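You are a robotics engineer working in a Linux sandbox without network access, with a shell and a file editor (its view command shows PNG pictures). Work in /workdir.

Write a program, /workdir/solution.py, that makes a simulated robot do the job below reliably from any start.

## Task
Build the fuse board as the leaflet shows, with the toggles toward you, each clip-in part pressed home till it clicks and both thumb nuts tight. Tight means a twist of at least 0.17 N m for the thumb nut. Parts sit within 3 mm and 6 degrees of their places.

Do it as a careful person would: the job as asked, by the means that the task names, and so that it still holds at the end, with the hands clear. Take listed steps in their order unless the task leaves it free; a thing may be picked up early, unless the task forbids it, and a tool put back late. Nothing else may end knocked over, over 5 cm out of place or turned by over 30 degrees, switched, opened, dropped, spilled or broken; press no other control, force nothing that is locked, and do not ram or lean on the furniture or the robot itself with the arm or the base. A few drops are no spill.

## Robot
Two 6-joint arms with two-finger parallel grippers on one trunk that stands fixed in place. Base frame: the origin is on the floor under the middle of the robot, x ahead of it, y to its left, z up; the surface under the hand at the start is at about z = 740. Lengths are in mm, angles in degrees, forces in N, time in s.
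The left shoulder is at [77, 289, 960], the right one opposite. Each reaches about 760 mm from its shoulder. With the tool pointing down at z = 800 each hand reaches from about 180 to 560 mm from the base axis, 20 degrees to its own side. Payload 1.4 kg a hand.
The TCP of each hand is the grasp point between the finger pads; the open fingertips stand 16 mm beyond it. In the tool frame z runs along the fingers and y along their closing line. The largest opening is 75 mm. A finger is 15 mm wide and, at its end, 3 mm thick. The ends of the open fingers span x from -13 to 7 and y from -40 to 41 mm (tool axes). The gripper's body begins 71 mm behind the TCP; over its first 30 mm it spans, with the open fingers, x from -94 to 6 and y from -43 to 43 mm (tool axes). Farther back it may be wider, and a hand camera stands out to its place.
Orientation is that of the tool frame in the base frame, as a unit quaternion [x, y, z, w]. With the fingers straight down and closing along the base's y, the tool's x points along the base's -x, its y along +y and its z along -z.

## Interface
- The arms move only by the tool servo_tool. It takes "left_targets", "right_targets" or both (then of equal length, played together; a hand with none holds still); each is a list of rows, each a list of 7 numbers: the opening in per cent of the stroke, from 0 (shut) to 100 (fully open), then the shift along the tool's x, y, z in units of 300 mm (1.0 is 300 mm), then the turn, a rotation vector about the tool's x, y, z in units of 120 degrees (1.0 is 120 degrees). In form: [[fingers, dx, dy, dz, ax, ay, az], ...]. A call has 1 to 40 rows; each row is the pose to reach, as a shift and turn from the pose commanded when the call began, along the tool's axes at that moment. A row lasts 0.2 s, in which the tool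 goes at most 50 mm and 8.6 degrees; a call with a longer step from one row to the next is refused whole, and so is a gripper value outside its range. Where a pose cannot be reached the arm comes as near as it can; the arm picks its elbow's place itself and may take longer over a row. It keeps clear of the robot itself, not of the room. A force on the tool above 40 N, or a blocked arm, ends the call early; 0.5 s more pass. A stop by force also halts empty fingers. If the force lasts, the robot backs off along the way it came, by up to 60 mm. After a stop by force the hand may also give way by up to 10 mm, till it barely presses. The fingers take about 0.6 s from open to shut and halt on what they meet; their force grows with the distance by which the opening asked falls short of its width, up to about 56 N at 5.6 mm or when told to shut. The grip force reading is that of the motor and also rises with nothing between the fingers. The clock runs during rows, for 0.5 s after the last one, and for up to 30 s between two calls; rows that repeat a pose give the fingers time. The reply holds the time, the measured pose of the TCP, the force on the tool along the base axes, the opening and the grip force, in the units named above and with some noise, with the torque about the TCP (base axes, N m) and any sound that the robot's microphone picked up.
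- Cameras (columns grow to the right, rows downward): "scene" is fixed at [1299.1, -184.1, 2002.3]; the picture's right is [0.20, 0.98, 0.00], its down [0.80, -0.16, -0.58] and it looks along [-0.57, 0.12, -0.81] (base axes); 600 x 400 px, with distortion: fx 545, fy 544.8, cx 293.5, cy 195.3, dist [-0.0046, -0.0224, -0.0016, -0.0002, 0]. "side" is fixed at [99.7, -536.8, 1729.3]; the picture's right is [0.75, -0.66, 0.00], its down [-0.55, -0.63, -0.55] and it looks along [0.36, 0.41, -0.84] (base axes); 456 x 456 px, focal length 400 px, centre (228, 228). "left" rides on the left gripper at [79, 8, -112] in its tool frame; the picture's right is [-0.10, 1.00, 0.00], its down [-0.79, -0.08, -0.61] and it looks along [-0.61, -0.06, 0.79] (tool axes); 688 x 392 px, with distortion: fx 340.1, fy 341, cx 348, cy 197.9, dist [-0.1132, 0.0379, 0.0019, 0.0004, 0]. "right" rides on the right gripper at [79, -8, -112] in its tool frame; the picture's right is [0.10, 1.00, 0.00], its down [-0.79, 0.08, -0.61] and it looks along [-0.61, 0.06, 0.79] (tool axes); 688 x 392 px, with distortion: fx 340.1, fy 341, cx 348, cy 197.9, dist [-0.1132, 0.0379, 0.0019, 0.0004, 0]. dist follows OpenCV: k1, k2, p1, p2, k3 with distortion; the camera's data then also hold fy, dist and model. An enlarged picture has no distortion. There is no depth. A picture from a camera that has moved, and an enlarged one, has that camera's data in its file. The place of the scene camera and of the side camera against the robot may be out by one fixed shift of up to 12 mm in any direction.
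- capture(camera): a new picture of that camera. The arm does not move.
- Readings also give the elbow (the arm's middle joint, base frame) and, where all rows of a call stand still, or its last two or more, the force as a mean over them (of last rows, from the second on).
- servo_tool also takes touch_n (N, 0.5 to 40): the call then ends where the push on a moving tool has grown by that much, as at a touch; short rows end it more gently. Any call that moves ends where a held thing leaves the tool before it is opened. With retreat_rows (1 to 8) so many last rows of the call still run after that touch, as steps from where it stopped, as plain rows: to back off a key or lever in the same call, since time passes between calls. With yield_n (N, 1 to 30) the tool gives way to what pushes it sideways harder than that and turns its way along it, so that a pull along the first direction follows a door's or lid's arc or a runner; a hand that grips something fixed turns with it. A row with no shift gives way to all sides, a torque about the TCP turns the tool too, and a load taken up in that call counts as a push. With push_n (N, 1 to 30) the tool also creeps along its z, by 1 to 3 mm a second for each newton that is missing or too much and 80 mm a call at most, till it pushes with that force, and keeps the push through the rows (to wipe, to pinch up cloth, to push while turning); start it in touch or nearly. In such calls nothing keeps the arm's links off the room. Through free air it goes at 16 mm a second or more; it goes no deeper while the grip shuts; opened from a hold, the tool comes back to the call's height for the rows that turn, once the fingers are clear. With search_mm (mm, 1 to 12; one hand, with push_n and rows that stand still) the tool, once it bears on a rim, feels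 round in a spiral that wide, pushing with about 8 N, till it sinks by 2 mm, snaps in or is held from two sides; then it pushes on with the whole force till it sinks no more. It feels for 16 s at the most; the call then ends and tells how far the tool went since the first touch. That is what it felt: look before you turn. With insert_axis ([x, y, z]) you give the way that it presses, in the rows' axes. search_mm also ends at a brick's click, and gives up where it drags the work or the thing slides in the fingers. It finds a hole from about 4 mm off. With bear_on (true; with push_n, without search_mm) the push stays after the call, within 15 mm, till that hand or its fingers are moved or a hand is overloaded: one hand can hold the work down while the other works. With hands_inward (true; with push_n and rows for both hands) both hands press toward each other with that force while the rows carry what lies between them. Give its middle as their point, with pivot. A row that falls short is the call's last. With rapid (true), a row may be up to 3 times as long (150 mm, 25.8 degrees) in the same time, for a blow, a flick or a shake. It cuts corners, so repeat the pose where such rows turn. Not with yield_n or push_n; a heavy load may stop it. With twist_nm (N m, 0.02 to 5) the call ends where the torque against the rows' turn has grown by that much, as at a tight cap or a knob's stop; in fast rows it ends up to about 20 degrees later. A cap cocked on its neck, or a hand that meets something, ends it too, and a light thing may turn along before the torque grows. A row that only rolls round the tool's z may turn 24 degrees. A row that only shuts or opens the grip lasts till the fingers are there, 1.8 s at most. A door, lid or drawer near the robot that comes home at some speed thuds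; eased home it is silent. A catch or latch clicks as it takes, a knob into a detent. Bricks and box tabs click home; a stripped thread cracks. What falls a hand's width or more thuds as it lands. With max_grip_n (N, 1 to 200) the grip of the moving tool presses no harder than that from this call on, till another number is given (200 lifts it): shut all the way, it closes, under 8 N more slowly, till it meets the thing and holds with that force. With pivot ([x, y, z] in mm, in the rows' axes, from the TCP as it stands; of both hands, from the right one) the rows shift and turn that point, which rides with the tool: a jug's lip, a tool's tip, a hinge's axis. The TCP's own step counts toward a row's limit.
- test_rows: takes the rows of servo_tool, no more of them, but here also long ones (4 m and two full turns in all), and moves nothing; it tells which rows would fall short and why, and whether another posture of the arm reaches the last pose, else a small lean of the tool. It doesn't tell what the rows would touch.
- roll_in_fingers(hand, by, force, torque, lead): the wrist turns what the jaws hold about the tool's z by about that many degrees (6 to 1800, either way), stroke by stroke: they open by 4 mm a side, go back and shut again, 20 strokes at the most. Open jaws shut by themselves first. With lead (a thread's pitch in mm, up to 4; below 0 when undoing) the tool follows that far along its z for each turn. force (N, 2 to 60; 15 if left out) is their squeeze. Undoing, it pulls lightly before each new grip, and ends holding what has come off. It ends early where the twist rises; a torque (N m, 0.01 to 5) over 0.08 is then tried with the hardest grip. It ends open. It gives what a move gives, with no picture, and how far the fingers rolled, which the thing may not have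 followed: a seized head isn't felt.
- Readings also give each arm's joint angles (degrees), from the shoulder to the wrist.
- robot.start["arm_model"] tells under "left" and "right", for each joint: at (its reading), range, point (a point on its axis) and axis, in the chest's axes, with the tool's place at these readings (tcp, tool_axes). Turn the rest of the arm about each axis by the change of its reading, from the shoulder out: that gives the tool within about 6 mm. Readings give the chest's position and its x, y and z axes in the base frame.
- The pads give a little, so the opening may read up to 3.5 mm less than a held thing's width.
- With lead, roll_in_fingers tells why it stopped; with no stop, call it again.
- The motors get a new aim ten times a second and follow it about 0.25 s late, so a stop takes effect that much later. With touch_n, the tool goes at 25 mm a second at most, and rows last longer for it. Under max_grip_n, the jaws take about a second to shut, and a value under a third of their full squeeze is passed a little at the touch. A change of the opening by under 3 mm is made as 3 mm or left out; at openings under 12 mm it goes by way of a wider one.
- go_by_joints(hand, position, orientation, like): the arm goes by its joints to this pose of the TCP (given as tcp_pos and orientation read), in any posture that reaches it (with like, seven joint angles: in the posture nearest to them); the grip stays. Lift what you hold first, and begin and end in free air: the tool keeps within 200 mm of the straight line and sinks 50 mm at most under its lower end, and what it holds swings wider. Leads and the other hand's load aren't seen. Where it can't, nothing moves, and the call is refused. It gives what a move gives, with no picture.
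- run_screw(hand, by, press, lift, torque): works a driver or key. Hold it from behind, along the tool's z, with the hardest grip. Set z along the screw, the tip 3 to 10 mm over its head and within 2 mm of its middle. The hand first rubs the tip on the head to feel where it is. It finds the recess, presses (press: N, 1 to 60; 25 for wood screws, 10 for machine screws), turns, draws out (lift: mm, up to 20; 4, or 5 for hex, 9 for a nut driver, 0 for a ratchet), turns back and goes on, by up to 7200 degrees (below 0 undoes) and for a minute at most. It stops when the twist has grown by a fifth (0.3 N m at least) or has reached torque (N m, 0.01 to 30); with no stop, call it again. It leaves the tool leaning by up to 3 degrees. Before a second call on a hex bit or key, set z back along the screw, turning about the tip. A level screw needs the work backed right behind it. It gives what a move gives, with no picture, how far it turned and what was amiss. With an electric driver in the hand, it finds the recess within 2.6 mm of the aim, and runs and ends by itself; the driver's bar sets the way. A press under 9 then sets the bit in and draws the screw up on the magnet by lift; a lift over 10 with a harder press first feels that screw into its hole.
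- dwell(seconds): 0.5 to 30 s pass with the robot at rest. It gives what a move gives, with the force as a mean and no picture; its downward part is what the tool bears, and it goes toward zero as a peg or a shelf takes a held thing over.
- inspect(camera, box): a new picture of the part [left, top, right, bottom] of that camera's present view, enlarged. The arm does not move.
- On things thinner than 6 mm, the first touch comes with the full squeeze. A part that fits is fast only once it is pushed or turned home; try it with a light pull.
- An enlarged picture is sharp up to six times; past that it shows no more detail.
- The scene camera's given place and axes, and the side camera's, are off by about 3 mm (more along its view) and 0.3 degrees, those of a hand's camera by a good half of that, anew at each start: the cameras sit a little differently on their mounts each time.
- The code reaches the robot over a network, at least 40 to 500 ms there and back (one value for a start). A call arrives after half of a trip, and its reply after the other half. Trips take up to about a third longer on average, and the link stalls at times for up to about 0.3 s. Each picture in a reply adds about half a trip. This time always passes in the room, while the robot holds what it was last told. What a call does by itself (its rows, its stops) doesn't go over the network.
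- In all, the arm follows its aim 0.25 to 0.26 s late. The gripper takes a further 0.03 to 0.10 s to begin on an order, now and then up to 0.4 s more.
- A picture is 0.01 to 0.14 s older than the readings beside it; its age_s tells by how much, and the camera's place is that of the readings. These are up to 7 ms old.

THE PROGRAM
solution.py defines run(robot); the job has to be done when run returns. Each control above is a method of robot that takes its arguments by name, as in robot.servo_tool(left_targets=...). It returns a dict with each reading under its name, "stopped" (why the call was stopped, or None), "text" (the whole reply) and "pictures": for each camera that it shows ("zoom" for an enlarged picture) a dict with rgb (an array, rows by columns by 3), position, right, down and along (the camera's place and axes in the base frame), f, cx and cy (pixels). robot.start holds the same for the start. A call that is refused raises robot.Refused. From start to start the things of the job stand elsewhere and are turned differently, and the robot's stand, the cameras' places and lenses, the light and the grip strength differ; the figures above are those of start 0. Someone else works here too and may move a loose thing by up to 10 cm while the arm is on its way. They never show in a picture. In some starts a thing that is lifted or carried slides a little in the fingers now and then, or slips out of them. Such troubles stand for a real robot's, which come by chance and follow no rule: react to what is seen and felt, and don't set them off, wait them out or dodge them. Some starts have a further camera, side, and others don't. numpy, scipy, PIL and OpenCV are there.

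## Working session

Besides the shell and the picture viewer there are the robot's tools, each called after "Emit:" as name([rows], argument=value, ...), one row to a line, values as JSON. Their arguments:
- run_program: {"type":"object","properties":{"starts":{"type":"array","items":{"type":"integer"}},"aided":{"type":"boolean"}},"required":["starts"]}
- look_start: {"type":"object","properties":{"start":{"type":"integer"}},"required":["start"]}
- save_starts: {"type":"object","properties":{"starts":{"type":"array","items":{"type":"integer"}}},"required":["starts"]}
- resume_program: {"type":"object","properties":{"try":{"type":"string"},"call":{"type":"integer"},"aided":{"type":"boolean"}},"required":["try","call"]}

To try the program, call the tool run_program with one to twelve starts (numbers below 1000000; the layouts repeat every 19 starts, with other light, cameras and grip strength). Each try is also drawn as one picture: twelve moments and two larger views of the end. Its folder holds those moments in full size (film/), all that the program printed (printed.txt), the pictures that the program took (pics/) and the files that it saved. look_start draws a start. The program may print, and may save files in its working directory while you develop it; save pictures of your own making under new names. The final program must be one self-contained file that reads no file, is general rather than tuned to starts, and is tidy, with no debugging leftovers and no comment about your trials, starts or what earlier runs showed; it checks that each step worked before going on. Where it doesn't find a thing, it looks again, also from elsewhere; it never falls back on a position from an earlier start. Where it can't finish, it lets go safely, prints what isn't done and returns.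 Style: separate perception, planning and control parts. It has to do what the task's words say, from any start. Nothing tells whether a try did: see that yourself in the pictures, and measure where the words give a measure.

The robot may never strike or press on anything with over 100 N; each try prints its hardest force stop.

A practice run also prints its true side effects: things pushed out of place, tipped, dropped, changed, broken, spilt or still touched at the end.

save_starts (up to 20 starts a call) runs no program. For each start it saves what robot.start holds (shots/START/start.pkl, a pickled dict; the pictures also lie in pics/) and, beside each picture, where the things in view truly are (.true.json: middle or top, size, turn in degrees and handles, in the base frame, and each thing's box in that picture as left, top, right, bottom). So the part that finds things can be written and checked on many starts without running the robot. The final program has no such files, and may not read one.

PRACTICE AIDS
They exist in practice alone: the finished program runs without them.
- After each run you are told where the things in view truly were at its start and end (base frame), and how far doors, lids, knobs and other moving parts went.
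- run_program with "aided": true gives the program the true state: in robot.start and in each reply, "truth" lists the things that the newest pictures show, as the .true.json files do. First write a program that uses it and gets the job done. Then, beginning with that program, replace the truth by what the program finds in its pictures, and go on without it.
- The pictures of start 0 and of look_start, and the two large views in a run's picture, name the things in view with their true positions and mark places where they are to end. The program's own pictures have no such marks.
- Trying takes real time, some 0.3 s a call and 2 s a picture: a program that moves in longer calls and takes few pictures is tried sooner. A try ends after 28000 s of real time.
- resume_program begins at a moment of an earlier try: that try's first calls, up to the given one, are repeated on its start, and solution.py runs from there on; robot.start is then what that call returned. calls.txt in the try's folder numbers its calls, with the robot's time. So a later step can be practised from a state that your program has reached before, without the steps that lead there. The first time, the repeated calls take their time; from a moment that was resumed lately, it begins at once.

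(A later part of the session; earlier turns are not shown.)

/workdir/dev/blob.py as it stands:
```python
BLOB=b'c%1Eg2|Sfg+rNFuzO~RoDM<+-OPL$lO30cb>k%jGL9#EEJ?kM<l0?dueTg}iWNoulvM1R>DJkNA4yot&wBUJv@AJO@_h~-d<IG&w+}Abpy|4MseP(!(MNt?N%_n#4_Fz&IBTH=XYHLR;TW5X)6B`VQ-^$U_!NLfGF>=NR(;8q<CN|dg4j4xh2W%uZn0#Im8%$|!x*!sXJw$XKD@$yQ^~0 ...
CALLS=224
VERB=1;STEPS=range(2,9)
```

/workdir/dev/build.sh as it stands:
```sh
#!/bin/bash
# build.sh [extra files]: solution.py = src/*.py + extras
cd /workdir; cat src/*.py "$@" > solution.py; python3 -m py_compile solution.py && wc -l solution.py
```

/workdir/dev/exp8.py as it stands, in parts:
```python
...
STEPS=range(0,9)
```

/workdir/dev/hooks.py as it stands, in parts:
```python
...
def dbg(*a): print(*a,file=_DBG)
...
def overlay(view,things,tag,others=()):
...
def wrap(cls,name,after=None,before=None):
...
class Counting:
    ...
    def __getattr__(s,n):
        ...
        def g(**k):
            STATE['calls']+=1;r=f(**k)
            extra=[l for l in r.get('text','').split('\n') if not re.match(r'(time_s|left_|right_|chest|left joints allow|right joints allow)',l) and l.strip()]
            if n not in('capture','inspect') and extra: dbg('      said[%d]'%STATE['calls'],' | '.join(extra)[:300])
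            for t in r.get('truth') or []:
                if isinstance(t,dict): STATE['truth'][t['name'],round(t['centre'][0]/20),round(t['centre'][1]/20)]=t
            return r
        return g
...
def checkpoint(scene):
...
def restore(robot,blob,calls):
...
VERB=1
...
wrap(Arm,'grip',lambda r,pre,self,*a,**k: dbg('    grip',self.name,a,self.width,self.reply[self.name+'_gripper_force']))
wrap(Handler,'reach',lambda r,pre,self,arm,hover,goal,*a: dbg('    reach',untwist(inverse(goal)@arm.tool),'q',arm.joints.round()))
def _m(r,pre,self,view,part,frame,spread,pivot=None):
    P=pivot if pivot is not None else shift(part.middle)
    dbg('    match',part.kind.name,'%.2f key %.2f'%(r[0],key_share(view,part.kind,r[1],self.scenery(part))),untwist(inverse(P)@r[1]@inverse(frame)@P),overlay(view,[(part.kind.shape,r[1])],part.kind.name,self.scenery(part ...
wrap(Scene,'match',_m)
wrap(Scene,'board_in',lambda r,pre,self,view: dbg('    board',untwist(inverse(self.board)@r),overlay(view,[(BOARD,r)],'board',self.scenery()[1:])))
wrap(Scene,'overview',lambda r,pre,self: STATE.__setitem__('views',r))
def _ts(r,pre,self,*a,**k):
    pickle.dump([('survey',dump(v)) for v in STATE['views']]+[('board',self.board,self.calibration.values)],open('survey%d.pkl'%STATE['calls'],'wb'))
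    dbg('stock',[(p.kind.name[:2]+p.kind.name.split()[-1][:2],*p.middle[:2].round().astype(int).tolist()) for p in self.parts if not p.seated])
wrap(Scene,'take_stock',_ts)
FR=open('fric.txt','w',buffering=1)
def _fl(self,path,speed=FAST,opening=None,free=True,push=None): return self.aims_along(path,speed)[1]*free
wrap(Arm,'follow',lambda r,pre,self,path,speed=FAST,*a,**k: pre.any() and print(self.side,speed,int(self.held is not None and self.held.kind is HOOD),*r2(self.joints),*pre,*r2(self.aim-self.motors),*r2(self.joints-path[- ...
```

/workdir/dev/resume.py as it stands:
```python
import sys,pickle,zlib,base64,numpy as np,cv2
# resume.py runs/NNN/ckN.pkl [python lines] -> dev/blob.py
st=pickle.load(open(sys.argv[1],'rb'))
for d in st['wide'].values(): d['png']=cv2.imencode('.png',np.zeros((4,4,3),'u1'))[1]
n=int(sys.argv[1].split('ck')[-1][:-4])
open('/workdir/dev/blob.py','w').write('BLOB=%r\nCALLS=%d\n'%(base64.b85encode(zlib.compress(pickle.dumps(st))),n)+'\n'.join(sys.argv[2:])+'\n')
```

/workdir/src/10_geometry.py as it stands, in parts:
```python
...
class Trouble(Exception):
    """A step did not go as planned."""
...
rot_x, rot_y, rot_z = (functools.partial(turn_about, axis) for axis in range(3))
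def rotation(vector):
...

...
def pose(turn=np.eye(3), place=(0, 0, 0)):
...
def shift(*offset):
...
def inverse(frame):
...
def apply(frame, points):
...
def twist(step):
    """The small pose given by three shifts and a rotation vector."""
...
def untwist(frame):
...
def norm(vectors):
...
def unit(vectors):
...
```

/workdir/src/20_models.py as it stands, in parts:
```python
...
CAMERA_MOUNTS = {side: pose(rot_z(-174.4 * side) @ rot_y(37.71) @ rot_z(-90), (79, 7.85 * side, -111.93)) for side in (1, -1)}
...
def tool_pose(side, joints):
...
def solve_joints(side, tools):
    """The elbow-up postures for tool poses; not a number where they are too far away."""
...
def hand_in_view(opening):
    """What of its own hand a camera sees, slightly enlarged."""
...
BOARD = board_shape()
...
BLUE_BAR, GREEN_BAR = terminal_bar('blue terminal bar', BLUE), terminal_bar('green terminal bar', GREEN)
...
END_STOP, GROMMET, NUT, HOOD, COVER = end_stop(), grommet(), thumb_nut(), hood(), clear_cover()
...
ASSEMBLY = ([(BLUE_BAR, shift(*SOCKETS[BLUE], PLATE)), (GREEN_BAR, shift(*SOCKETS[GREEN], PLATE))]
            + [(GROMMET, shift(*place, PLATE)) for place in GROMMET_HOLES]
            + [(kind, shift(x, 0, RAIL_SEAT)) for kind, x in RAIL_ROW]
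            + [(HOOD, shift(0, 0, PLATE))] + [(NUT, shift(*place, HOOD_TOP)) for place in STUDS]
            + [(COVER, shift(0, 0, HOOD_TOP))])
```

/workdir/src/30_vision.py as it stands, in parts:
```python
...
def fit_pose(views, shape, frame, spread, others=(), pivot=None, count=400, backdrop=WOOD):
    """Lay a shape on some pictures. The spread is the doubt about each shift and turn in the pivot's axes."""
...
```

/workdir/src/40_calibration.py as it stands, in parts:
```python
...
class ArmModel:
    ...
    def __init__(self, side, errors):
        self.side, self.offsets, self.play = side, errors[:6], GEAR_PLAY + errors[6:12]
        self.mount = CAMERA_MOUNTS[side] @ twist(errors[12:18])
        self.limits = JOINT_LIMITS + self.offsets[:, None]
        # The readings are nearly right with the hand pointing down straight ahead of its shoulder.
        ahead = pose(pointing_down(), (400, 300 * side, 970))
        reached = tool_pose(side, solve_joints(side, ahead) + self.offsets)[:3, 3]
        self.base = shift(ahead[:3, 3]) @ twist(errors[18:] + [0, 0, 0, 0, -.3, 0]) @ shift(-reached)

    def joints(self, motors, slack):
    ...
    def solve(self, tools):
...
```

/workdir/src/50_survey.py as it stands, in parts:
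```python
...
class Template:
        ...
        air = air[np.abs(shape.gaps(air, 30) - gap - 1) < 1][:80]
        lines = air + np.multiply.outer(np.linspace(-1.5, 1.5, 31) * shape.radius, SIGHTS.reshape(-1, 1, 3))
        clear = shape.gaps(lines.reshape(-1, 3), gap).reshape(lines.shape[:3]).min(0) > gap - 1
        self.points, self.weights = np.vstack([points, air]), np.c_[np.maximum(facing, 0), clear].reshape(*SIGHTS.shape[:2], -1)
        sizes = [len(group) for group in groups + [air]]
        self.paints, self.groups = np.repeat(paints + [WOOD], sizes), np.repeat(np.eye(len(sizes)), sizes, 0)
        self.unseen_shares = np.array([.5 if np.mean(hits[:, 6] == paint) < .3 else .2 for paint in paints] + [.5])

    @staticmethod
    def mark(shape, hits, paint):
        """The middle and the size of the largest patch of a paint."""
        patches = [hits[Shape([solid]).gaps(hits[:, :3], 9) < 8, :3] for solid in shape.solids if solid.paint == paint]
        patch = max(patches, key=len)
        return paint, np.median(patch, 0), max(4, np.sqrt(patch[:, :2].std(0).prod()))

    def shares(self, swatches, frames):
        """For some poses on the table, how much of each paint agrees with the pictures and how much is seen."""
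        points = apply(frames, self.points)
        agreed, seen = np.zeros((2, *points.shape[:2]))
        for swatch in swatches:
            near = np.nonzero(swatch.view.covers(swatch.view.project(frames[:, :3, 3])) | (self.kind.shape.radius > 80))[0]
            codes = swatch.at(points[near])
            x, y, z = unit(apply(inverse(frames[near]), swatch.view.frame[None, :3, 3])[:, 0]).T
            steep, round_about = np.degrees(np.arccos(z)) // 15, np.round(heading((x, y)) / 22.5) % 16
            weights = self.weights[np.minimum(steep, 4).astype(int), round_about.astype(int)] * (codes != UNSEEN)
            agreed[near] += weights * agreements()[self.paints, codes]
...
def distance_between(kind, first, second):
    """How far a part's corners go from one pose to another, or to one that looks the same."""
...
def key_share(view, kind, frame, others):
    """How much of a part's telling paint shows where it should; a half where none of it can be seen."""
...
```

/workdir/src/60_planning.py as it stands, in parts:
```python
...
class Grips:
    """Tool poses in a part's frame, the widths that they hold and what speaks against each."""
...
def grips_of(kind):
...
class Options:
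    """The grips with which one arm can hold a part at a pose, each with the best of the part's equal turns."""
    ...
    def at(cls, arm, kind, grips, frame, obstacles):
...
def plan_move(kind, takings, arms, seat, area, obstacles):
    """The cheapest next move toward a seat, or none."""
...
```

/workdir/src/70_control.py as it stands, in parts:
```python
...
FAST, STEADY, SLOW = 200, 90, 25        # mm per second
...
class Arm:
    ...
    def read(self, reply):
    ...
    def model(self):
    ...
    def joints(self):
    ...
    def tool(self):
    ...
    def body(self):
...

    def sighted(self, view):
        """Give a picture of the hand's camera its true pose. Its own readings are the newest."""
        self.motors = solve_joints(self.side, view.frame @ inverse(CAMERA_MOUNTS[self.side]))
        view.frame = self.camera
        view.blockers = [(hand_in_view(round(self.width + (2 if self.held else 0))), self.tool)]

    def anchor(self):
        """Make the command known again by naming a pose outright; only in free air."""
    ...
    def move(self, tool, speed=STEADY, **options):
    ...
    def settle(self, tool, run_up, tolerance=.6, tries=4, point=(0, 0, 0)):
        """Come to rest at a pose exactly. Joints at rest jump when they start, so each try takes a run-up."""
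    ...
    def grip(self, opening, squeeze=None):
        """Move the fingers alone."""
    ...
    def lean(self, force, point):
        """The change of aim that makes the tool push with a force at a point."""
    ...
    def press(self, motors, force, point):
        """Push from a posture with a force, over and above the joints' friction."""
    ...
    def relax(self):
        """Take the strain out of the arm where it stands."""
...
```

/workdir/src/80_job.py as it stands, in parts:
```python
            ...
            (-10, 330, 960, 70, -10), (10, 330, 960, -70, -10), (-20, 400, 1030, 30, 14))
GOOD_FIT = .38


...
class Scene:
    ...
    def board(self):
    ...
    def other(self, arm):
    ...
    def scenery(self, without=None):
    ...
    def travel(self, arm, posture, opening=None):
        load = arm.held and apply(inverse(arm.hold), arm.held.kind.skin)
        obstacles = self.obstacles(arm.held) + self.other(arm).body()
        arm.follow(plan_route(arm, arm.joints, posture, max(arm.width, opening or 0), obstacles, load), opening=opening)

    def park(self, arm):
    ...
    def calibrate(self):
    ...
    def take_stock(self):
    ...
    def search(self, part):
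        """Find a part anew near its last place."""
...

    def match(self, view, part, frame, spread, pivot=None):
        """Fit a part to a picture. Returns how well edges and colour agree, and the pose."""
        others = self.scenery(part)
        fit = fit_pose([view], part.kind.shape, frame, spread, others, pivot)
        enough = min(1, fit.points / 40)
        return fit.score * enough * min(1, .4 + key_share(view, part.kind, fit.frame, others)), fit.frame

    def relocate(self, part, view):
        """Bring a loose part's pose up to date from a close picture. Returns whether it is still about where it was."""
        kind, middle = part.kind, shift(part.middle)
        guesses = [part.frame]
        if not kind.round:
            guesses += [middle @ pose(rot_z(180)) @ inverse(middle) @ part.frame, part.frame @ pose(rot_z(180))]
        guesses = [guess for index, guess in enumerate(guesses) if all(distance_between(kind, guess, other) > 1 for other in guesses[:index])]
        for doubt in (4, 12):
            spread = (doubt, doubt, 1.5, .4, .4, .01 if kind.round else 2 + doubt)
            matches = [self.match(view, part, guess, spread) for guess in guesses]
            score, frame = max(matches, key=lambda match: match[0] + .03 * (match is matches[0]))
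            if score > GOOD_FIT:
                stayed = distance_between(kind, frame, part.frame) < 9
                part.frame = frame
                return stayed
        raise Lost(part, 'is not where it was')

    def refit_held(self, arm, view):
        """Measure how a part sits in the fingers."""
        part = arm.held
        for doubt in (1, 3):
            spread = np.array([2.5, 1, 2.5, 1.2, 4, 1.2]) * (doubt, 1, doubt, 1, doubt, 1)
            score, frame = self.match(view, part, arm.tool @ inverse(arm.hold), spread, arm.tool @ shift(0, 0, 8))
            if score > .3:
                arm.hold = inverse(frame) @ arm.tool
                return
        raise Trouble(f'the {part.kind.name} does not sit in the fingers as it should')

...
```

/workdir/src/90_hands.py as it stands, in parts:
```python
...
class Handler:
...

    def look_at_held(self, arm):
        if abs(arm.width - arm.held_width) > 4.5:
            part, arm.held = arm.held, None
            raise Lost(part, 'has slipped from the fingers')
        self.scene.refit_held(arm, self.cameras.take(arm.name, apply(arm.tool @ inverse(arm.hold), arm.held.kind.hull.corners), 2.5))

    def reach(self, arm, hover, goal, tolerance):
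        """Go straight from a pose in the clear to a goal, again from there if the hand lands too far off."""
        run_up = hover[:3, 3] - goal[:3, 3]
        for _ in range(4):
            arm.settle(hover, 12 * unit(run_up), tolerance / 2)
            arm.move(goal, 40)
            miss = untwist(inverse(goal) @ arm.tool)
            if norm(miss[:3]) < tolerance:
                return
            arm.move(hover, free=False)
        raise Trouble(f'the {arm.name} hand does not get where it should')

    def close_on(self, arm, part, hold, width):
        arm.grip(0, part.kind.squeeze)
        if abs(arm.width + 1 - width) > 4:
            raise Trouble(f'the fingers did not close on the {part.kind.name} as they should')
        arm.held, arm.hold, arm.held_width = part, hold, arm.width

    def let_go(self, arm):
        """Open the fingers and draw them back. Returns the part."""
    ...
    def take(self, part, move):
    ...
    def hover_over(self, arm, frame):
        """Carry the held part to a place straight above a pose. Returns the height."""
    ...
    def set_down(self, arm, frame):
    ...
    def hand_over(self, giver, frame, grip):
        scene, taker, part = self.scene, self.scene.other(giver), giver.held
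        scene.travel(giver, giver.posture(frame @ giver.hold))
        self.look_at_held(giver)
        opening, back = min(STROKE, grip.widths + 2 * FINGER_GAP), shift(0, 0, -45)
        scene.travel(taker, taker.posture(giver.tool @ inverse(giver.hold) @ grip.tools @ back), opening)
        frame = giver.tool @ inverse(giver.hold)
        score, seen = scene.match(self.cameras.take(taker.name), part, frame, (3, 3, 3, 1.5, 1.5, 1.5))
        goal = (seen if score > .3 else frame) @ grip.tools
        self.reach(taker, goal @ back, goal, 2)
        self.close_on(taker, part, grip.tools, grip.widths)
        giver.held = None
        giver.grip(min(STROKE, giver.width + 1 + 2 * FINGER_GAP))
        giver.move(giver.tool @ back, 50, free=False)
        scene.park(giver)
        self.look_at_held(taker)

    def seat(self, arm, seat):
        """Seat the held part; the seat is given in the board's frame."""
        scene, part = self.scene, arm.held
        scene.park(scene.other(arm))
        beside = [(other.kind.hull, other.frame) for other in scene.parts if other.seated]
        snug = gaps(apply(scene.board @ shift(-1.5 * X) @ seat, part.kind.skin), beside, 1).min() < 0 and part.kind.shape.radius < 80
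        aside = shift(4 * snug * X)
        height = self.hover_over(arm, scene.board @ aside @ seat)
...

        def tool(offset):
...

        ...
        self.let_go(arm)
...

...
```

```bash
cd /workdir; cat dev/tools.py | head -80 | cut -c1-220; python3 - <<'E'
import json,glob
f=sorted(glob.glob('shots/0/pics/*scene*.true.json')+glob.glob('start0/pics/*.true.json'))[0]
print(open(f).read()[:700])
E
```

```text
import pickle,json,sys,time,glob,os
for _f in sorted(glob.glob('/workdir/src/*.py')): exec(compile(open(_f).read(),_f,'exec'))
np.set_printoptions(precision=2,suppress=True,linewidth=200)
sys.path.insert(0,'/workdir/dev');from mont import mont
def load(path):
    p=json.load(open(path+'.json'));p={k:(np.array(v) if isinstance(v,list) else v) for k,v in p.items()};p['rgb']=cv2.imread(path+'.png')[...,::-1].copy();return p
def draw(view,outs,scale=2,gain=1.4,crop=False):
    im=cv2.resize(np.clip(view.raw[...,::-1]*gain,0,255).astype('u1'),None,fx=scale,fy=scale,interpolation=cv2.INTER_CUBIC)
    for o in outs:
        for p,w in zip(o.pixels,o.weights): cv2.circle(im,tuple(np.round(((p+.5)*scale-.5)*16).astype(int)),14,(0,0,255) if w==1 else (255,0,255),-1,cv2.LINE_AA,4)
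    if crop:
        P=np.vstack([o.pixels for o in outs])*scale;a=np.maximum(P.min(0)-20,0).astype(int);b=(P.max(0)+20).astype(int);im=im[a[1]:b[1],a[0]:b[0]]
    return im
def wire(im,view,shape,T,col=(0,0,255),scale=1):
    P=apply(T,shape.corners)
    for a,b in shape.ends:
        S=np.linspace(P[a],P[b],12);S=S[apply(inverse(view.frame),S)[:,2]>20]
        if len(S)>1: cv2.polylines(im,[np.round(((view.project(S)+.5)*scale-.5)*16).astype(np.int32)],False,col,1,cv2.LINE_AA,4)
def em(J,off,st,w,prior,x0,sigmas):
    x=np.zeros(J.shape[1])
    for s in sigmas:
        d=off-(J@x)[:,None];k=st*np.exp(-.5*(d/s)**2);t=k.sum(1);W=w*t/(t+.15)/s**2*.3
        r=(k*d).sum(1)/(t+1e-9)
        x=x+np.linalg.solve((J.T*W)@J+np.diag(prior),J.T@(W*r)-prior*(x+x0))
    return x,np.sum(w*t)/w.sum(),(J.T*W)@J
def coarse(view,shape,T,sig,blur,reach=14,n=4000,others=()):
    o=Outline(view,shape,T,others,count=300);piv=T@shift(shape.middle);J=o.motion(T,piv)
    R=o.responses(reach,blur);R=R**2/(R**2+.15**2)*o.weights[:,None]
    rng=np.random.default_rng(0);xs=rng.normal(size=(n,6))*sig
    for it in range(5):
        idx=np.clip(np.round(xs@J.T/blur).astype(int)+reach,0,2*reach);sc=R[np.arange(len(J)),idx].sum(1)
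        best=xs[np.argsort(-sc)[:40]];xs=np.vstack([best,np.repeat(best,30,0)+rng.normal(size=(1200,6))*np.array(sig)*.35*.7**it])
    return piv@twist(best[0])@inverse(piv)@T
def refine(view,shape,T,sig,steps=((2,8),(1,6),(1,4)),others=()):
    for blur,reach in steps:
        o=Outline(view,shape,T,others);piv=T@shift(shape.middle);J=o.motion(T,piv)
        x,sc,H=em(J,*o.candidates(reach,blur),o.weights,1/np.array(sig,float)**2,np.zeros(6),np.geomspace(reach*blur/2.5,blur*.8,10))
        T=piv@twist(x)@inverse(piv)@T
    return T,sc
def bundle(build,p,views,Ts,free,steps,sig=(20,20,20,3,3,3),count=900,psig=3.):
    for blur,reach in steps:
        shape=build(p);dV=[(build({**p,k:p[k]+.01}).corners-shape.corners)/.01 for k in free]
        Js,offs,sts,ws=[],[],[],[];n=len(free)
        for i,(v,T) in enumerate(zip(views,Ts)):
            o=Outline(v,shape,T,count=count);Jp=o.motion(T,T);e=shape.ends[o.edge]
            J=np.zeros((len(Jp),n+6*len(views)));J[:,n+6*i:n+6*i+6]=Jp
            for k,d in enumerate(dV): J[:,k]=np.sum(Jp[:,:3]*(d[e[:,0]]*(1-o.share[:,None])+d[e[:,1]]*o.share[:,None]),1)
            a,b=o.candidates(reach,blur);Js.append(J);offs.append(a);sts.append(b);ws.append(o.weights)
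        prior=1/np.r_[np.full(n,psig),np.tile(sig,len(views))]**2
        x,sc,H=em(np.vstack(Js),np.vstack(offs),np.vstack(sts),np.concatenate(ws),prior,0,np.geomspace(reach*blur/2.5,blur*.9,12))
        p={**p,**{k:p[k]+x[i] for i,k in enumerate(free)}};Ts=[T@twist(x[n+6*i:n+6*i+6]) for i,T in enumerate(Ts)]
    sd=np.sqrt(np.diag(np.linalg.inv(H+np.diag(prior))))
    print('score %.2f'%sc,' '.join('%s=%.2f(%.2f)'%(k,p[k],sd[i]) for i,k in enumerate(free)))
    return p,Ts
def undump(d):
    v=View.__new__(View);v.raw=cv2.imdecode(d['png'],1);v.valid=cv2.imdecode(d['valid'],0);v.slopes={}
    for k in ('f','centre','frame','balance','size','margin','name'): setattr(v,k,d[k])
    v.camera=v.name;v.blockers=[(Shape([Solid(p,*np.split(c,2)) for p,c in sh]),fr) for sh,fr in d['blockers']];return v
def bgr(v,g=115): return np.clip(v.raw[...,::-1]*v.balance[::-1]*g,0,255).astype('u1')
def truth(s):
    T={}
    for f in glob.glob(f'/workdir/shots/{s%19}/pics/*.true.json'):
        for t in json.load(open(f))['things']: T[(t['name'],*t['centre'])]=t
    return list(T.values())
DATA={1:'011_start1',**{s:'012_start%d'%s for s in (0,3,4,7,8,9,10,14,15,17)}}
def survey_data(s):
    L=pickle.load(open(f'/workdir/dev/data/{s}.pkl','rb'))
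    return [undump(e[1]) for e in L if e[0]=='survey'],[e for e in L if e[0]=='board'][0][1]
KINDS=list(dict.fromkeys(k for k,_ in ASSEMBLY));COUNT={k:sum(a is k for a,_ in ASSEMBLY) for k in KINDS}
def true_of(s,kind):
    w=kind.name.split();return [t for t in truth(s) if w[0] in t['name'] and w[-1] in t['name']]
{"time_s": 0.0, "things": [{"name": "fuse board hood", "centre": [681.0, 383.0, 772.0], "size": [270.0, 190.0, 64.0], "yaw": -62.0, "tilt": 0, "foot_top_z": [740.0, 804.0], "box": [394, 190, 522, 305]}, {"name": "red toggle main switch", "centre": [704.0, -395.0, 758.0], "size": [36.0, 84.0, 73.0], "yaw": 148.0, "tilt": 90, "foot_top_z": [740.0, 776.0], "box": [133, 293, 176, 333]}, {"name": "blue toggle safety switch", "centre": [370.0, -521.0, 758.0], "size": [36.0, 84.0, 73.0], "yaw": -96.0, "tilt": 90, "foot_top_z": [740.0, 776.0], "box": [88, 192, 121, 225]}, {"name": "green toggle breaker", "centre": [506.0, -345.0, 776.0], "size": [18.0, 84.0, 73.0], "yaw": -84.0, "tilt": 0, "foot_top
```

```bash
cd /workdir; python3 - <<'E'
import re
def sub(f,a,b):
    s=open(f).read();assert s.count(a)==1,(f,a,s.count(a));open(f,'w').write(s.replace(a,b))
sub('src/40_calibration.py','''        self.base = shift(ahead[:3, 3]) @ twist(errors[18:] + [0, 0, 0, 0, -.3, 0]) @ shift(-reached)
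''','''        self.usual_base = shift(ahead[:3, 3]) @ twist(errors[18:] + [0, 0, 0, 0, -.3, 0]) @ shift(-reached)
        self.base = self.usual_base         # set right for the place at hand when the board is seen from close by
''')
s=open('src/80_job.py').read()
i=s.index('    def match(self');j=s.index('    def relocate(')
s=s[:i]+'''    def match(self, view, part, frame, spread, pivot=None):
        """Fit a part to a picture; the score tells how well both edges and colour agree."""
        others = self.scenery(part)
        fit = fit_pose([view], part.kind.shape, frame, spread, others, pivot)
        fit.score *= min(1, fit.points / 40) * min(1, .4 + key_share(view, part.kind, fit.frame, others))
        return fit

'''+s[j:]
s=s.replace('''            matches = [self.match(view, part, guess, spread) for guess in guesses]
            score, frame = max(matches, key=lambda match: match[0] + .03 * (match is matches[0]))
            if score > GOOD_FIT:
                stayed = distance_between(kind, frame, part.frame) < 9
                part.frame = frame
''','''            fits = [self.match(view, part, guess, spread) for guess in guesses]
            best = max(fits, key=lambda fit: fit.score + .03 * (fit is fits[0]))
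            if best.score > GOOD_FIT:
                stayed = distance_between(kind, best.frame, part.frame) < 9
                part.frame = best.frame
''')
i=s.index('    def refit_held(')
s=s[:i]+'''    def refit_held(self, arm, views):
        """Measure how a part sits in the fingers. A picture only tells where it is across the line of sight."""
        part, pads = arm.held, arm.tool @ shift(0, 0, 8)
        frame = arm.tool @ inverse(arm.hold)
        slide = unit(pads[2, :3] * (1, 0, 1))
        for doubt in (1, 3):
            spread = HOLD_SPREAD * (doubt, 1, doubt, 1, doubt, 1)
            fits = [self.match(view, part, frame, spread * (2.5, 2, 2.5, 1, 1.5, 1), pads) for view in views]
            if fits[0].score > HELD_FIT:
                break
        else:
            raise Trouble(f'the {part.kind.name} does not sit in the fingers as it should')
        information, pull = np.linalg.inv(doubt_matrix(spread, 1.5 * doubt * slide)), np.zeros(6)
        for view, fit in zip(views, fits):
            if fit.score > HELD_FIT:
                sight = unit(apply(frame, part.kind.shape.middle) - view.frame[:3, 3]) @ pads[:3, :3]
                noise = doubt_matrix(PICTURE_SPREAD * (1 if view.camera == arm.name else 2), 20 * sight)
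                weight = np.linalg.inv(noise + 4 * np.linalg.inv(fit.information + 1e-4 * np.eye(6)))
                information, pull = information + weight, pull + weight @ untwist(inverse(pads) @ fit.frame @ inverse(frame) @ pads)
        part.frame = pads @ twist(np.linalg.solve(information, pull)) @ inverse(pads) @ frame
        arm.hold = inverse(part.frame) @ arm.tool

    def register(self, arm):
        """Set an arm's model right for the place at hand by its picture of the board. Returns the picture."""
        view = self.cameras.take(arm.name)
        fit = fit_pose([view], BOARD, self.board, (1.2, 1.2, 1.2, .25, .25, .25), self.scenery()[1:], view.frame, 700)
        if fit.score > .3:
            arm.model.base = self.board @ inverse(fit.frame) @ arm.model.base
            arm.sighted(view, False)
        return view
'''
s=s.replace('''GOOD_FIT = .38
''','''GOOD_FIT, HELD_FIT = .38, .3
HOLD_SPREAD = np.array([1, .5, 1, 1.2, 2.5, 1.2])
PICTURE_SPREAD = np.array([.3, .3, .3, .7, .7, .7])


def doubt_matrix(spread, stretch):
    """The covariance of a twist with a spread along each axis and a further one along some shift."""
    stretch = np.r_[stretch, 0, 0, 0]
    return np.diag(spread ** 2) + np.outer(stretch, stretch)
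''')
s=s.replace('''        load = arm.held and apply(inverse(arm.hold), arm.held.kind.skin)
        obstacles = self.obstacles(arm.held) + self.other(arm).body()
''','''        load = arm.held and apply(inverse(arm.hold), arm.held.kind.skin)
        obstacles = self.obstacles(arm.held) + self.other(arm).body()
        arm.model.base = arm.model.usual_base
''')
open('src/80_job.py','w').write(s)
sub('src/70_control.py','''    def sighted(self, view):
        """Give a picture of the hand's camera its true pose. Its own readings are the newest."""
        self.motors = solve_joints(self.side, view.frame @ inverse(CAMERA_MOUNTS[self.side]))
        view.frame = self.camera
        view.blockers = [(hand_in_view(round(self.width + (2 if self.held else 0))), self.tool)]
''','''    def sighted(self, view, fresh=True):
        """Give a picture of the hand's camera its true pose. A fresh picture's own readings are the newest."""
        if fresh:
            self.motors = solve_joints(self.side, view.frame @ inverse(CAMERA_MOUNTS[self.side]))
        view.frame = self.camera
        view.blockers[:1] = [(hand_in_view(round(self.width + (2 if self.held else 0))), self.tool)]
''')
sub('src/90_hands.py','''        self.scene.refit_held(arm, self.cameras.take(arm.name, apply(arm.tool @ inverse(arm.hold), arm.held.kind.hull.corners), 2.5))
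''','''        corners = apply(arm.tool @ inverse(arm.hold), arm.held.kind.hull.corners)
        views = [self.cameras.take(arm.name, corners, 2.5)] + [self.cameras.take(name, corners, 6) for name in fixed]
        self.scene.refit_held(arm, views)
''')
sub('src/90_hands.py','def look_at_held(self, arm):','def look_at_held(self, arm, fixed=()):')
sub('src/90_hands.py','''        arm.grip(0, part.kind.squeeze)
        if abs(arm.width + 1 - width) > 4:
            raise Trouble(f'the fingers did not close on the {part.kind.name} as they should')
        arm.held, arm.hold, arm.held_width = part, hold, arm.width
''','''        arm.grip(0, part.kind.squeeze)
        if abs(arm.width + 1 - width) > 4:
            raise Trouble(f'the fingers did not close on the {part.kind.name} as they should')
        miss = untwist(inverse(part.frame @ hold) @ arm.tool)
        arm.held, arm.hold, arm.held_width = part, hold @ twist(miss * (1, 0, 1, 0, 1, 0)), arm.width
''')
sub('src/90_hands.py','''        score, seen = scene.match(self.cameras.take(taker.name), part, frame, (3, 3, 3, 1.5, 1.5, 1.5))
        goal = (seen if score > .3 else frame) @ grip.tools
''','''        fit = scene.match(self.cameras.take(taker.name), part, frame, (3, 3, 3, 1.5, 1.5, 1.5))
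        part.frame = fit.frame if fit.score > HELD_FIT else frame
        goal = part.frame @ grip.tools
''')
s=open('src/90_hands.py').read()
i=s.index('    def reach(');j=s.index('    def close_on(')
s=s[:i]+'''    @staticmethod
    def reach(arm, hover, goal, tolerance):
        """Go straight from a pose in the clear to a goal."""
        arm.settle(hover, 12 * unit(hover[:3, 3] - goal[:3, 3]), 1.5, 2)
        arm.move(goal, 40)
        for _ in range(2):
            if norm(arm.tool[:3, 3] - goal[:3, 3]) > tolerance:
                arm.move(goal, SLOW)

'''+s[j:]
s=s[:s.index('    def seat(self')].rstrip()+'\n'
open('src/90_hands.py','w').write(s)
s=open('dev/hooks.py').read()
i=s.index('def _m(r');j=s.index("wrap(Scene,'overview'")
s=s[:i]+'''def _m(r,pre,self,view,part,frame,spread,pivot=None):
    P=pivot if pivot is not None else shift(part.middle)
    v=overlay(view,[(part.kind.shape,r.frame)],part.kind.name,self.scenery(part))
    if VERB: dbg('      match',view.camera,'%.2f n%d'%(r.score,r.points),untwist(inverse(P)@r.frame@inverse(frame)@P),v)
wrap(Scene,'match',_m)
def true_middle(part):
    c=[t for t in STATE.get('last',[]) if part.kind.name.split()[-1] in t['name'] and part.kind.name.split()[0] in t['name']]
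    if c:
        t=min(c,key=lambda t:norm(t['centre']-part.middle));return 'TRUE-est %s tilt %s yaw %s'%(t['centre']-part.middle,t.get('tilt'),t.get('yaw'))
wrap(Scene,'refit_held',lambda r,pre,self,arm,views: dbg('    refit',untwist(inverse(arm.hold)@pre),true_middle(arm.held)),lambda self,arm,views:arm.hold)
wrap(Scene,'register',lambda r,pre,self,arm: dbg('    register',untwist(inverse(arm.tool)@arm.model.base@inverse(pre)@arm.tool),overlay(r,[(BOARD,self.board)],'board',self.scenery()[1:])),lambda self,arm:arm.model.base)
'''+s[j:]
s=s.replace("""            for t in r.get('truth') or []:
                if isinstance(t,dict): STATE['truth'][t['name'],round(t['centre'][0]/20),round(t['centre'][1]/20)]=t
""","""            if r.get('truth'): STATE['last']=[t for t in r['truth'] if isinstance(t,dict)]
""")
open('dev/hooks.py','w').write(s)
E
cat > dev/exp10.py <<'E'
def seat_exp(self,arm,seat):
    scene,part=self.scene,arm.held;kind=part.kind
    scene.park(scene.other(arm))
    bar=kind in(BLUE_BAR,GREEN_BAR);rail=not bar and kind is not GROMMET
    aside=shift(4*rail*X)
    height=self.hover_over(arm,scene.board@aside@seat)
    S=scene.board@seat;A=scene.board@shift(seat[:3,3])
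    def meas():
        scene.register(arm);self.look_at_held(arm,scene.cameras.fixed)
    def peek():
        h,b=arm.hold,arm.model.base
        try: meas();F('seen')
        except Trouble as e: dbg(e)
        arm.hold,arm.model.base=h,b
    F=lambda t:dbg('   ',t,untwist(inverse(A)@arm.tool@inverse(arm.hold)@inverse(S)@A),arm.reply[arm.name+'_ft_force'],arm.width)
    T=lambda off,R=np.eye(4):A@shift(off)@R@inverse(A)@S@arm.hold
    def go(off,force=(0,0,0),R=np.eye(4),speed=SLOW): return arm.move(T(off,R),speed,free=False,push=arm.lean(A[:3,:3]@force,A[:3,3]))
    meas()
    if bar:
        c=np.array([40,7,0]);R=shift(c)@pose(rot_x(-10)@rot_y(2))@shift(-c)
        arm.settle(T((-2.5,-2.5,14),R),12*Z,1,3);F('hover')
        go((-2.5,-2.5,0),R=R);F('land');go((0,0,0),(3,3,-3),R);F('corner');go((0,0,0),(2,2,-3));F('level')
    elif rail:
        arm.settle(T((4,0,height)),12*Z,1,3);F('hover')
        arm.move(T((4,0,11)),40);F('beside');peek()
        go((0,0,10));F('slid');go((0,0,0),(0,0,-2));F('land')
    else:
        u=unit(np.r_[(A[:3,:3].T@arm.tool[:3,0])[:2],0]);c=10*u;R=shift(c)@pose(rotation(14*np.cross(Z,u)))@shift(-c)
        arm.settle(T(-4*u+14*Z,R),12*Z,1.2,3);F('hover');peek()
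        go(-4*u,R=R);F('land');go((0,0,0),2*u-3*Z,R);F('corner');go((0,0,0),1*u-3*Z);F('level')
    peek()
    m=arm.motors
    for force in (5,10,15,20):
        said=arm.press(m,-force*Z,A[:3,3]);F((force,round(norm(tool_pose(arm.side,arm.aim)[:3,3]-tool_pose(arm.side,arm.motors)[:3,3]))))
        if 'heard' in said: break
    arm.relax();F(('eased',arm.joints.round()))
    self.let_go(arm);part.frame,part.seated=scene.board@seat,True
Handler.seat=seat_exp
def install(scene,H,kind,seat):
    part=None
    for it in range(6):
        holder=[a for a in scene.arms if a.held];ms=[]
        for p in [part] if part else [holder[0].held] if holder else [p for p in scene.parts if p.kind is kind and not p.seated]:
            obs=scene.obstacles(p)
            if holder: a=holder[0];tk=[Options(a,Grips(a.hold[None],np.array([a.width+1]),np.zeros(1)),p.frame[None],np.zeros((1,1)))]
            else: tk=[Options.at(a,kind,grips_of(kind),p.frame,obs) for a in scene.arms]
            m=plan_move(kind,tk,scene.arms,scene.board@seat,scene.area,obs)
            if m: ms.append((m.cost,m,p))
        if not ms: dbg('NO PLAN',kind.name);return
        c,m,part=min(ms,key=lambda m:m[0]);dbg('MOVE',kind.name,m.arm.name,m.action,'%.1f'%c,'grip',m.grip.tools[:3,3],m.grip.tools[:3,2],m.grip.tools[:3,0],m.grip.widths,'goal',m.goal[:3,3])
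        if not holder:
            try: H.take(part,m)
            except Lost: raise
            except Trouble as e:
                if 'otherwise' in str(e): dbg(e);continue
                raise
        if m.action=='seat':
            checkpoint(scene);H.seat(m.arm,inverse(scene.board)@m.goal);v=scene.register(m.arm)
            f=scene.match(v,part,part.frame,(2,2,2,2,2,2));dbg('  SEATED?',untwist(inverse(part.frame)@f.frame),true_middle(part));return
        if m.action=='set down': H.set_down(m.arm,m.goal)
        else: H.hand_over(m.arm,m.goal,m.second_grip)
def run(robot):
    robot=Counting(robot)
    if 'BLOB' in globals(): scene=restore(robot,BLOB,CALLS)
    else: scene=Scene(robot);scene.calibrate();scene.take_stock()
    H=Handler(scene)
    for i,(kind,seat) in enumerate(ASSEMBLY):
        if i not in STEPS: continue
        checkpoint(scene);dbg('STEP',i,kind.name)
        for tr in range(4):
            try: install(scene,H,kind,seat);break
            except Lost as e:
                dbg('LOST',e,e.part.middle)
                for a in scene.arms:
                    if not a.aim_known: a.anchor()
                    if not a.held and a.width<5: a.grip(40)
                scene.search(e.part);dbg('FOUND',e.part.middle,e.part.frame[2,:3]);checkpoint(scene)
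    checkpoint(scene)
E
python3 dev/resume.py runs/022_start0/ck224.pkl "VERB=1;STEPS=range(2,9)"; dev/build.sh dev/hooks.py dev/exp10.py dev/blob.py
```

```text
2068 solution.py
```

Emit:
resume_program(try="022_start0", call=224, aided=true)

```text
start 0: the program crashed; ended at 442 s after 4 calls; force stops 0; side effects: none; picture: runs/025_start0/film.png
truly, at the start (base frame, mm): fuse board hood middle [681.0, 383.0, 772.0], turned -62.0 degrees; red toggle main switch middle [704.0, -395.0, 758.0], turned 148.0 degrees; blue toggle safety switch middle [370.0, -521.0, 758.0], turned -96.0 degrees; green toggle breaker middle [506.0, -345.0, 776.0], turned -84.0 degrees; orange toggle breaker middle [446.0, -208.0, 776.0], turned -77.0 degrees; black toggle breaker middle [481.0, -397.0, 776.0], turned -81.0 degrees; black toggle breaker middle [588.0, -390.0, 776.0], turned -90.0 degrees; purple toggle breaker middle [438.0, -269.0, 776.0], turned -67.0 degrees; yellow toggle breaker middle [462.0, -446.0, 776.0], turned -97.0 degrees; end stop middle [600.0, -248.0, 745.0], turned -64.0 degrees; end stop middle [532.0, -199.0, 745.0], turned 172.0 degrees; blue terminal bar middle [273.0, -298.0, 747.0], turned -94.0 degrees; green terminal bar middle [338.0, -160.0, 747.0], turned -74.0 degrees; cable grommet middle [292.0, 272.0, 752.0], turned 15.0 degrees; cable grommet middle [250.0, 376.0, 752.0], turned 55.0 degrees; cable grommet middle [357.0, 4.0, 752.0], turned 35.0 degrees
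truly, at the end (base frame, mm): fuse board hood middle [681.0, 383.0, 772.0], turned -62.0 degrees; red toggle main switch middle [704.0, -395.0, 758.0], turned 148.0 degrees; blue toggle safety switch middle [370.0, -521.0, 758.0], turned -96.0 degrees; green toggle breaker middle [506.0, -345.0, 776.0], turned -84.0 degrees; orange toggle breaker middle [446.0, -208.0, 776.0], turned -77.0 degrees; black toggle breaker middle [481.0, -397.0, 776.0], turned -81.0 degrees; black toggle breaker middle [588.0, -390.0, 776.0], turned -90.0 degrees; purple toggle breaker middle [438.0, -269.0, 776.0], turned -67.0 degrees; yellow toggle breaker middle [462.0, -446.0, 776.0], turned -97.0 degrees; end stop middle [600.0, -248.0, 745.0], turned -64.0 degrees; end stop middle [532.0, -199.0, 745.0], turned 172.0 degrees; blue terminal bar middle [413.0, 46.0, 769.0], turned -90.0 degrees; green terminal bar middle [413.0, -50.0, 769.0], turned 90.0 degrees; cable grommet middle [292.0, 272.0, 752.0], turned 15.0 degrees; cable grommet middle [250.0, 376.0, 752.0], turned 55.0 degrees; cable grommet middle [357.0, 4.0, 752.0], turned 35.0 degrees
Traceback (most recent call last):
  File "solution.py", line 2058, in run
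    try: install(scene,H,kind,seat);break
         ~~~~~~~^^^^^^^^^^^^^^^^^^^
  File "solution.py", line 2039, in install
    try: H.take(part,m)
         ~~~~~~^^^^^^^^
  File "solution.py", line 1865, in take
    self.reach(arm, shift(hover[:3, 3] - (move.start @ hold)[:3, 3]) @ goal, goal, 2)
    ~~~~~~~~~~^^^^^^^^^^^^^^^^^^^^^^^^^^^^^^^^^^^^^^^^^^^^^^^^^^^^^^^^^^^^^^^^^^^^^^^
  File "solution.py", line 1926, in new
    r=old(*a,**k)
TypeError: Handler.reach() takes 4 positional arguments but 5 were given
```

```bash
cd /workdir; cut -c1-200 runs/025_start0/dbg.txt | grep -v "settle\|reach\|grip l\|grip r"
```

```text
CHECKPOINT 224 t 0
STEP 2 grommet
MOVE grommet left seat 2.7 grip [ 4.4  0.  24.9] [-0.4  0.  -0.9] [ 0.9  0.  -0.4] 28 goal [553.3  60.6 756.8]
      match left 0.53 n240 [-0.7  0.3 -0.7  0.1 -0.  -0. ] v001
```

```bash
cd /workdir; python3 - <<'E'
s=open('dev/hooks.py').read()
s=s.replace("wrap(Handler,'reach',lambda r,pre,self,arm,hover,goal,*a: dbg('    reach',untwist(inverse(goal)@arm.tool),'q',arm.joints.round()))","wrap(Handler,'reach',lambda r,pre,arm,hover,goal,*a: dbg('    reach',untwist(inverse(goal)@arm.tool),'q',arm.joints.round()));Handler.reach=staticmethod(Handler.reach)")
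open('dev/hooks.py','w').write(s)
E
cat > dev/tail.py <<'E'
_run=run
def run(robot):
    try: _run(robot)
    except Exception: dbg(traceback.format_exc()[-900:])
E
dev/build.sh dev/hooks.py dev/exp10.py dev/blob.py dev/tail.py
```

```text
2072 solution.py
```

Emit:
resume_program(try="022_start0", call=224, aided=true)

```text
start 0: the program ran to its end; ended at 566 s after 80 calls; force stops 0; side effects: fuse grommet2 is still touched; picture: runs/026_start0/film.png
truly, at the start (base frame, mm): fuse board hood middle [681.0, 383.0, 772.0], turned -62.0 degrees; red toggle main switch middle [704.0, -395.0, 758.0], turned 148.0 degrees; blue toggle safety switch middle [370.0, -521.0, 758.0], turned -96.0 degrees; green toggle breaker middle [506.0, -345.0, 776.0], turned -84.0 degrees; orange toggle breaker middle [446.0, -208.0, 776.0], turned -77.0 degrees; black toggle breaker middle [481.0, -397.0, 776.0], turned -81.0 degrees; black toggle breaker middle [588.0, -390.0, 776.0], turned -90.0 degrees; purple toggle breaker middle [438.0, -269.0, 776.0], turned -67.0 degrees; yellow toggle breaker middle [462.0, -446.0, 776.0], turned -97.0 degrees; end stop middle [600.0, -248.0, 745.0], turned -64.0 degrees; end stop middle [532.0, -199.0, 745.0], turned 172.0 degrees; blue terminal bar middle [273.0, -298.0, 747.0], turned -94.0 degrees; green terminal bar middle [338.0, -160.0, 747.0], turned -74.0 degrees; cable grommet middle [292.0, 272.0, 752.0], turned 15.0 degrees; cable grommet middle [250.0, 376.0, 752.0], turned 55.0 degrees; cable grommet middle [357.0, 4.0, 752.0], turned 35.0 degrees
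truly, at the end (base frame, mm): fuse board hood middle [681.0, 383.0, 772.0], turned -62.0 degrees; red toggle main switch middle [704.0, -395.0, 758.0], turned 148.0 degrees; blue toggle safety switch middle [370.0, -521.0, 758.0], turned -96.0 degrees; green toggle breaker middle [506.0, -345.0, 776.0], turned -84.0 degrees; orange toggle breaker middle [446.0, -208.0, 776.0], turned -77.0 degrees; black toggle breaker middle [481.0, -397.0, 776.0], turned -81.0 degrees; black toggle breaker middle [588.0, -390.0, 776.0], turned -90.0 degrees; purple toggle breaker middle [438.0, -269.0, 776.0], turned -67.0 degrees; yellow toggle breaker middle [462.0, -446.0, 776.0], turned -97.0 degrees; end stop middle [600.0, -248.0, 745.0], turned -64.0 degrees; end stop middle [532.0, -199.0, 745.0], turned 172.0 degrees; blue terminal bar middle [413.0, 46.0, 769.0], turned -90.0 degrees; green terminal bar middle [413.0, -50.0, 769.0], turned 90.0 degrees; cable grommet middle [292.0, 272.0, 752.0], turned 15.0 degrees; cable grommet middle [553.0, 0.0, 771.0], turned -53.0 degrees; cable grommet middle [553.0, 60.0, 770.0], turned 5.0 degrees
```

```bash
cd /workdir; cut -c1-200 runs/026_start0/dbg.txt | grep -v "settle\|reach\|grip l\|grip r"
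```

```text
CHECKPOINT 224 t 0
STEP 2 grommet
MOVE grommet left seat 2.7 grip [ 4.4  0.  24.9] [-0.4  0.  -0.9] [ 0.9  0.  -0.4] 28 goal [553.3  60.6 756.8]
      match left 0.54 n239 [-0.8  0.2 -0.7  0.1 -0.  -0. ] v001
      match left 0.39 n486 [-4.7 -0.4  2.7  0.1 -0.3  0.2] v002
    refit [-1.6 -0.1 -2.3  0.  -0.3  0. ] TRUE-est [ 0.8 -0.  -1.9] tilt 0 yaw 35.0
CHECKPOINT 236 t 457.5
      match left 0.47 n479 [-2.9 -0.2  4.7  0.2 -0.3  0.3] v003
    refit [ 0.   0.   0.   0.  -0.3  0. ] TRUE-est [ 1.5  0.7 -1.5] tilt 0 yaw 6.0
    register [ 0.1  2.4  0.3 -0.1  0.  -0.3] v004
      match left 0.45 n481 [-2.9 -0.3  4.7  0.1 -0.1 -0. ] v005
      match scene 0.47 n181 [-0.5 -0.1  1.1 -0.5 -1.2  0.2] v006
      match side 0.58 n25 [-0.5 -0.2  1.1 -0.2 -0.8  0.1] v007
    refit [-0.5 -0.1  0.8  0.  -0.1 -0. ] TRUE-est [-0.4 -1.  -0.5] tilt 0 yaw 6.0
    hover [ 2.7  4.  18.  12.6 -6.9 -0.2] [0.1, 0.4, 2.4] 26.7
    register [-0.  -2.6 -0.4  0.2  0.   0.2] v008
      match left 0.35 n486 [-2.5 -0.3  4.  -0.1  0.4  0.7] v009
      match scene 0.50 n247 [ 0.3  0.3  1.1 -0.3 -0.8  0.1] v010
      match side 0.58 n29 [-0.8  0.   0.5  0.   0.6 -0. ] v011
    refit [-0.4 -0.   0.6 -0.2  0.1  0.1] TRUE-est [-0.8 -0.7  0.4] tilt 14 yaw 6.0
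    seen [ 4.4  3.1 17.7 12.5 -6.7 -0.4] [0.1, 0.4, 2.4] 26.7
    land [ 2.8  3.9  6.9 12.6 -6.6 -0. ] [-0.3, 1.5, 4.6] 26.7
    corner [ 2.2  2.5  5.6 12.7 -7.   0. ] [4.8, -1.4, 3.1] 26.7
    level [-1.7 -0.1  1.4  0.2  0.7  0.1] [-5.6, 2.3, 3.5] 26.7
    register [-0.6 -2.  -0.6  0.1 -0.1  0.1] v012
      match left 0.56 n466 [-0.3 -0.1  0.9 -0.1  2.   0.2] v013
      match scene 0.19 n124 [-2.7  0.4  4.2 -0.4  1.3  0.3] v014
      match side 0.66 n28 [-0.2 -0.3  1.7  0.   1.   0. ] v015
    refit [-0.5 -0.1  0.9 -0.1  1.7  0.1] TRUE-est [ 0.1 -0.7  0.6] tilt 1 yaw 5.0
    seen [-0.4 -0.7  1.1 -1.2  1.6  0.1] [-5.6, 2.3, 3.5] 26.7
    (5, 52) [-1.5  0.4  0.9  0.2  0.7  0.1] [3.3, -0.5, 6.3] 26.7
      said[261] heard: snap
    (10, 79) [-2.3 -1.2 -2.  -0.1  0.8  0.1] [1.1, -0.1, 12.0] 26.7
    ('eased', array([26., 60., 61., 37., 89., -4.])) [-1.5  0.4  0.1  0.3  0.6  0.1] [-4.5, 2.1, -0.8] 26.7
    register [ 0.6 -2.5  0.1  0.3  0.   0.3] v016
      match left 0.63 n231 [-0.3  0.2  0.2  0.8  1.3 -0. ] v017
  SEATED? [ 0.7 -0.1  0.2 -0.1 -1.5 -0. ] TRUE-est [-0.3 -0.6  0.7] tilt 0 yaw 5.0
CHECKPOINT 266 t 496.9
STEP 3 grommet
MOVE grommet left seat 3.0 grip [-5.4  0.  24.3] [ 0.5  0.  -0.9] [-0.9  0.  -0.5] 28 goal [553.5   0.6 756.9]
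      match left 0.50 n218 [-1.8  1.1 -0.4 -0.1  0.1 -0. ] v018
      match left 0.45 n496 [-1.7 -0.3  1.   0.5 -1.   0.1] v019
    refit [-0.4 -0.1 -0.7  0.3 -0.9 -0.1] TRUE-est [ 1.  -2.1 -0.1] tilt 1 yaw 55.0
CHECKPOINT 277 t 529.6
      match left 0.46 n496 [-1.2 -0.1  1.8  0.2 -0.  -0.1] v020
    refit [-0.   0.   0.   0.2 -0.  -0.1] TRUE-est [-2.3  1.2  0.1] tilt 1 yaw -53.0
    register [ 0.9  0.3  0.1 -0.   0.1 -0. ] v021
      match left 0.47 n496 [-1.2 -0.1  1.8  0.1  0.  -0. ] v022
      match scene 0.53 n227 [ 1.6  0.  -0.6 -0.5 -1.9  0.3] v023
      match side 0.00 n0 [ 0.  0.  0. -0. -0. -0.] v024
    refit [ 0.5  0.1 -0.8  0.  -0.2 -0. ] TRUE-est [-1.2  0.1  0.1] tilt 1 yaw -53.0
    hover [ 1.2  3.8 17.  12.4 -7.2 -0.1] [0.0, 0.3, 2.2] 26.7
    register [-0.7 -0.   0.1 -0.   0.  -0. ] v025
      match left 0.37 n499 [-1.6 -0.2  2.7 -0.1  0.4 -0. ] v026
      match scene 0.46 n246 [ 0.4 -0.1 -0.2 -0.3 -1.1  0.2] v027
      match side 0.65 n30 [ 0.3 -0.1  0.4  0.   1.2  0. ] v028
    refit [ 0.1 -0.1 -0.1 -0.1  0.2  0. ] TRUE-est [-0.4 -0.7  0.5] tilt 14 yaw -53.0
    seen [ 0.4  3.4 15.5 12.1 -7.   0.1] [0.0, 0.3, 2.2] 26.7
    land [ 2.5  4.8  6.1 12.4 -6.9  0.1] [-4.9, 3.1, 2.0] 26.7
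    corner [ 1.1 -0.   2.  12.4 -7.1 -0.1] [4.0, -1.6, 2.6] 26.7
    level [ 0.6 -0.5  0.7  0.   0.1  0.1] [-6.2, 2.9, 3.6] 26.7
    register [-1.1 -0.2 -0.3  0.  -0.1 -0.1] v029
      match left 0.53 n493 [ 0.6 -0.  -0.4 -0.2  2.3  0.1] v030
      match scene 0.20 n156 [-0.9 -0.1  1.  -0.1  7.4  0.2] v031
      match side 0.00 n0 [ 0. -0.  0.  0.  0.  0.] v032
    refit [-0.1 -0.1  0.2 -0.1  2.   0.1] TRUE-est [-0.4 -0.3  0.8] tilt 1 yaw -53.0
    seen [ 0.1 -0.5  0.8 -1.6  1.   0.2] [-6.2, 2.9, 3.6] 26.7
    (5, 61) [ 0.3  0.  -0.   0.   0.   0.1] [2.3, -0.9, 8.5] 26.7
    (10, 94) [-1.2 -2.3 -3.4 -0.3  0.2  0.1] [0.1, -1.3, 15.3] 26.7
      said[304] stops so far: 1 | stopped in row 4 (left hand): the arm was blocked; the commanded pose is now the measured one
ry: _run(robot)
         ~~~~^^^^^^^
  File "solution.py", line 2058, in run
    try: install(scene,H,kind,seat);break
         ~~~~~~~^^^^^^^^^^^^^^^^^^^
  File "solution.py", line 2045, in install
    checkpoint(scene);H.seat(m.arm,inverse(scene.board)@m.goal);v=scene.register(m.arm)
                      ~~~~~~^^^^^^^^^^^^^^^^^^^^^^^^^^^^^^^^^^^
  File "solution.py", line 2021, in seat_exp
    said=arm.press(m,-force*Z,A[:3,3]);F((force,round(norm(tool_pose(arm.side,arm.aim)[:3,3]-tool_pose(arm.side,arm.motors)[:3,3]))))
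  File "solution.py", line 1545, in press
    return self.send(np.linspace(self.aim, aim, 4)[[1, 2, 3, 3]])
           ~~~~~~~~~^^^^^^^^^^^^^^^^^^^^^^^^^^^^^^^^^^^^^^^^^^^^^
  File "solution.py", line 1470, in send
    raise Trouble(self.reply['stopped'])
<run_path>.Trouble: stopped in row 4 (left hand): the arm was blocked; the commanded pose is now the measured one
```

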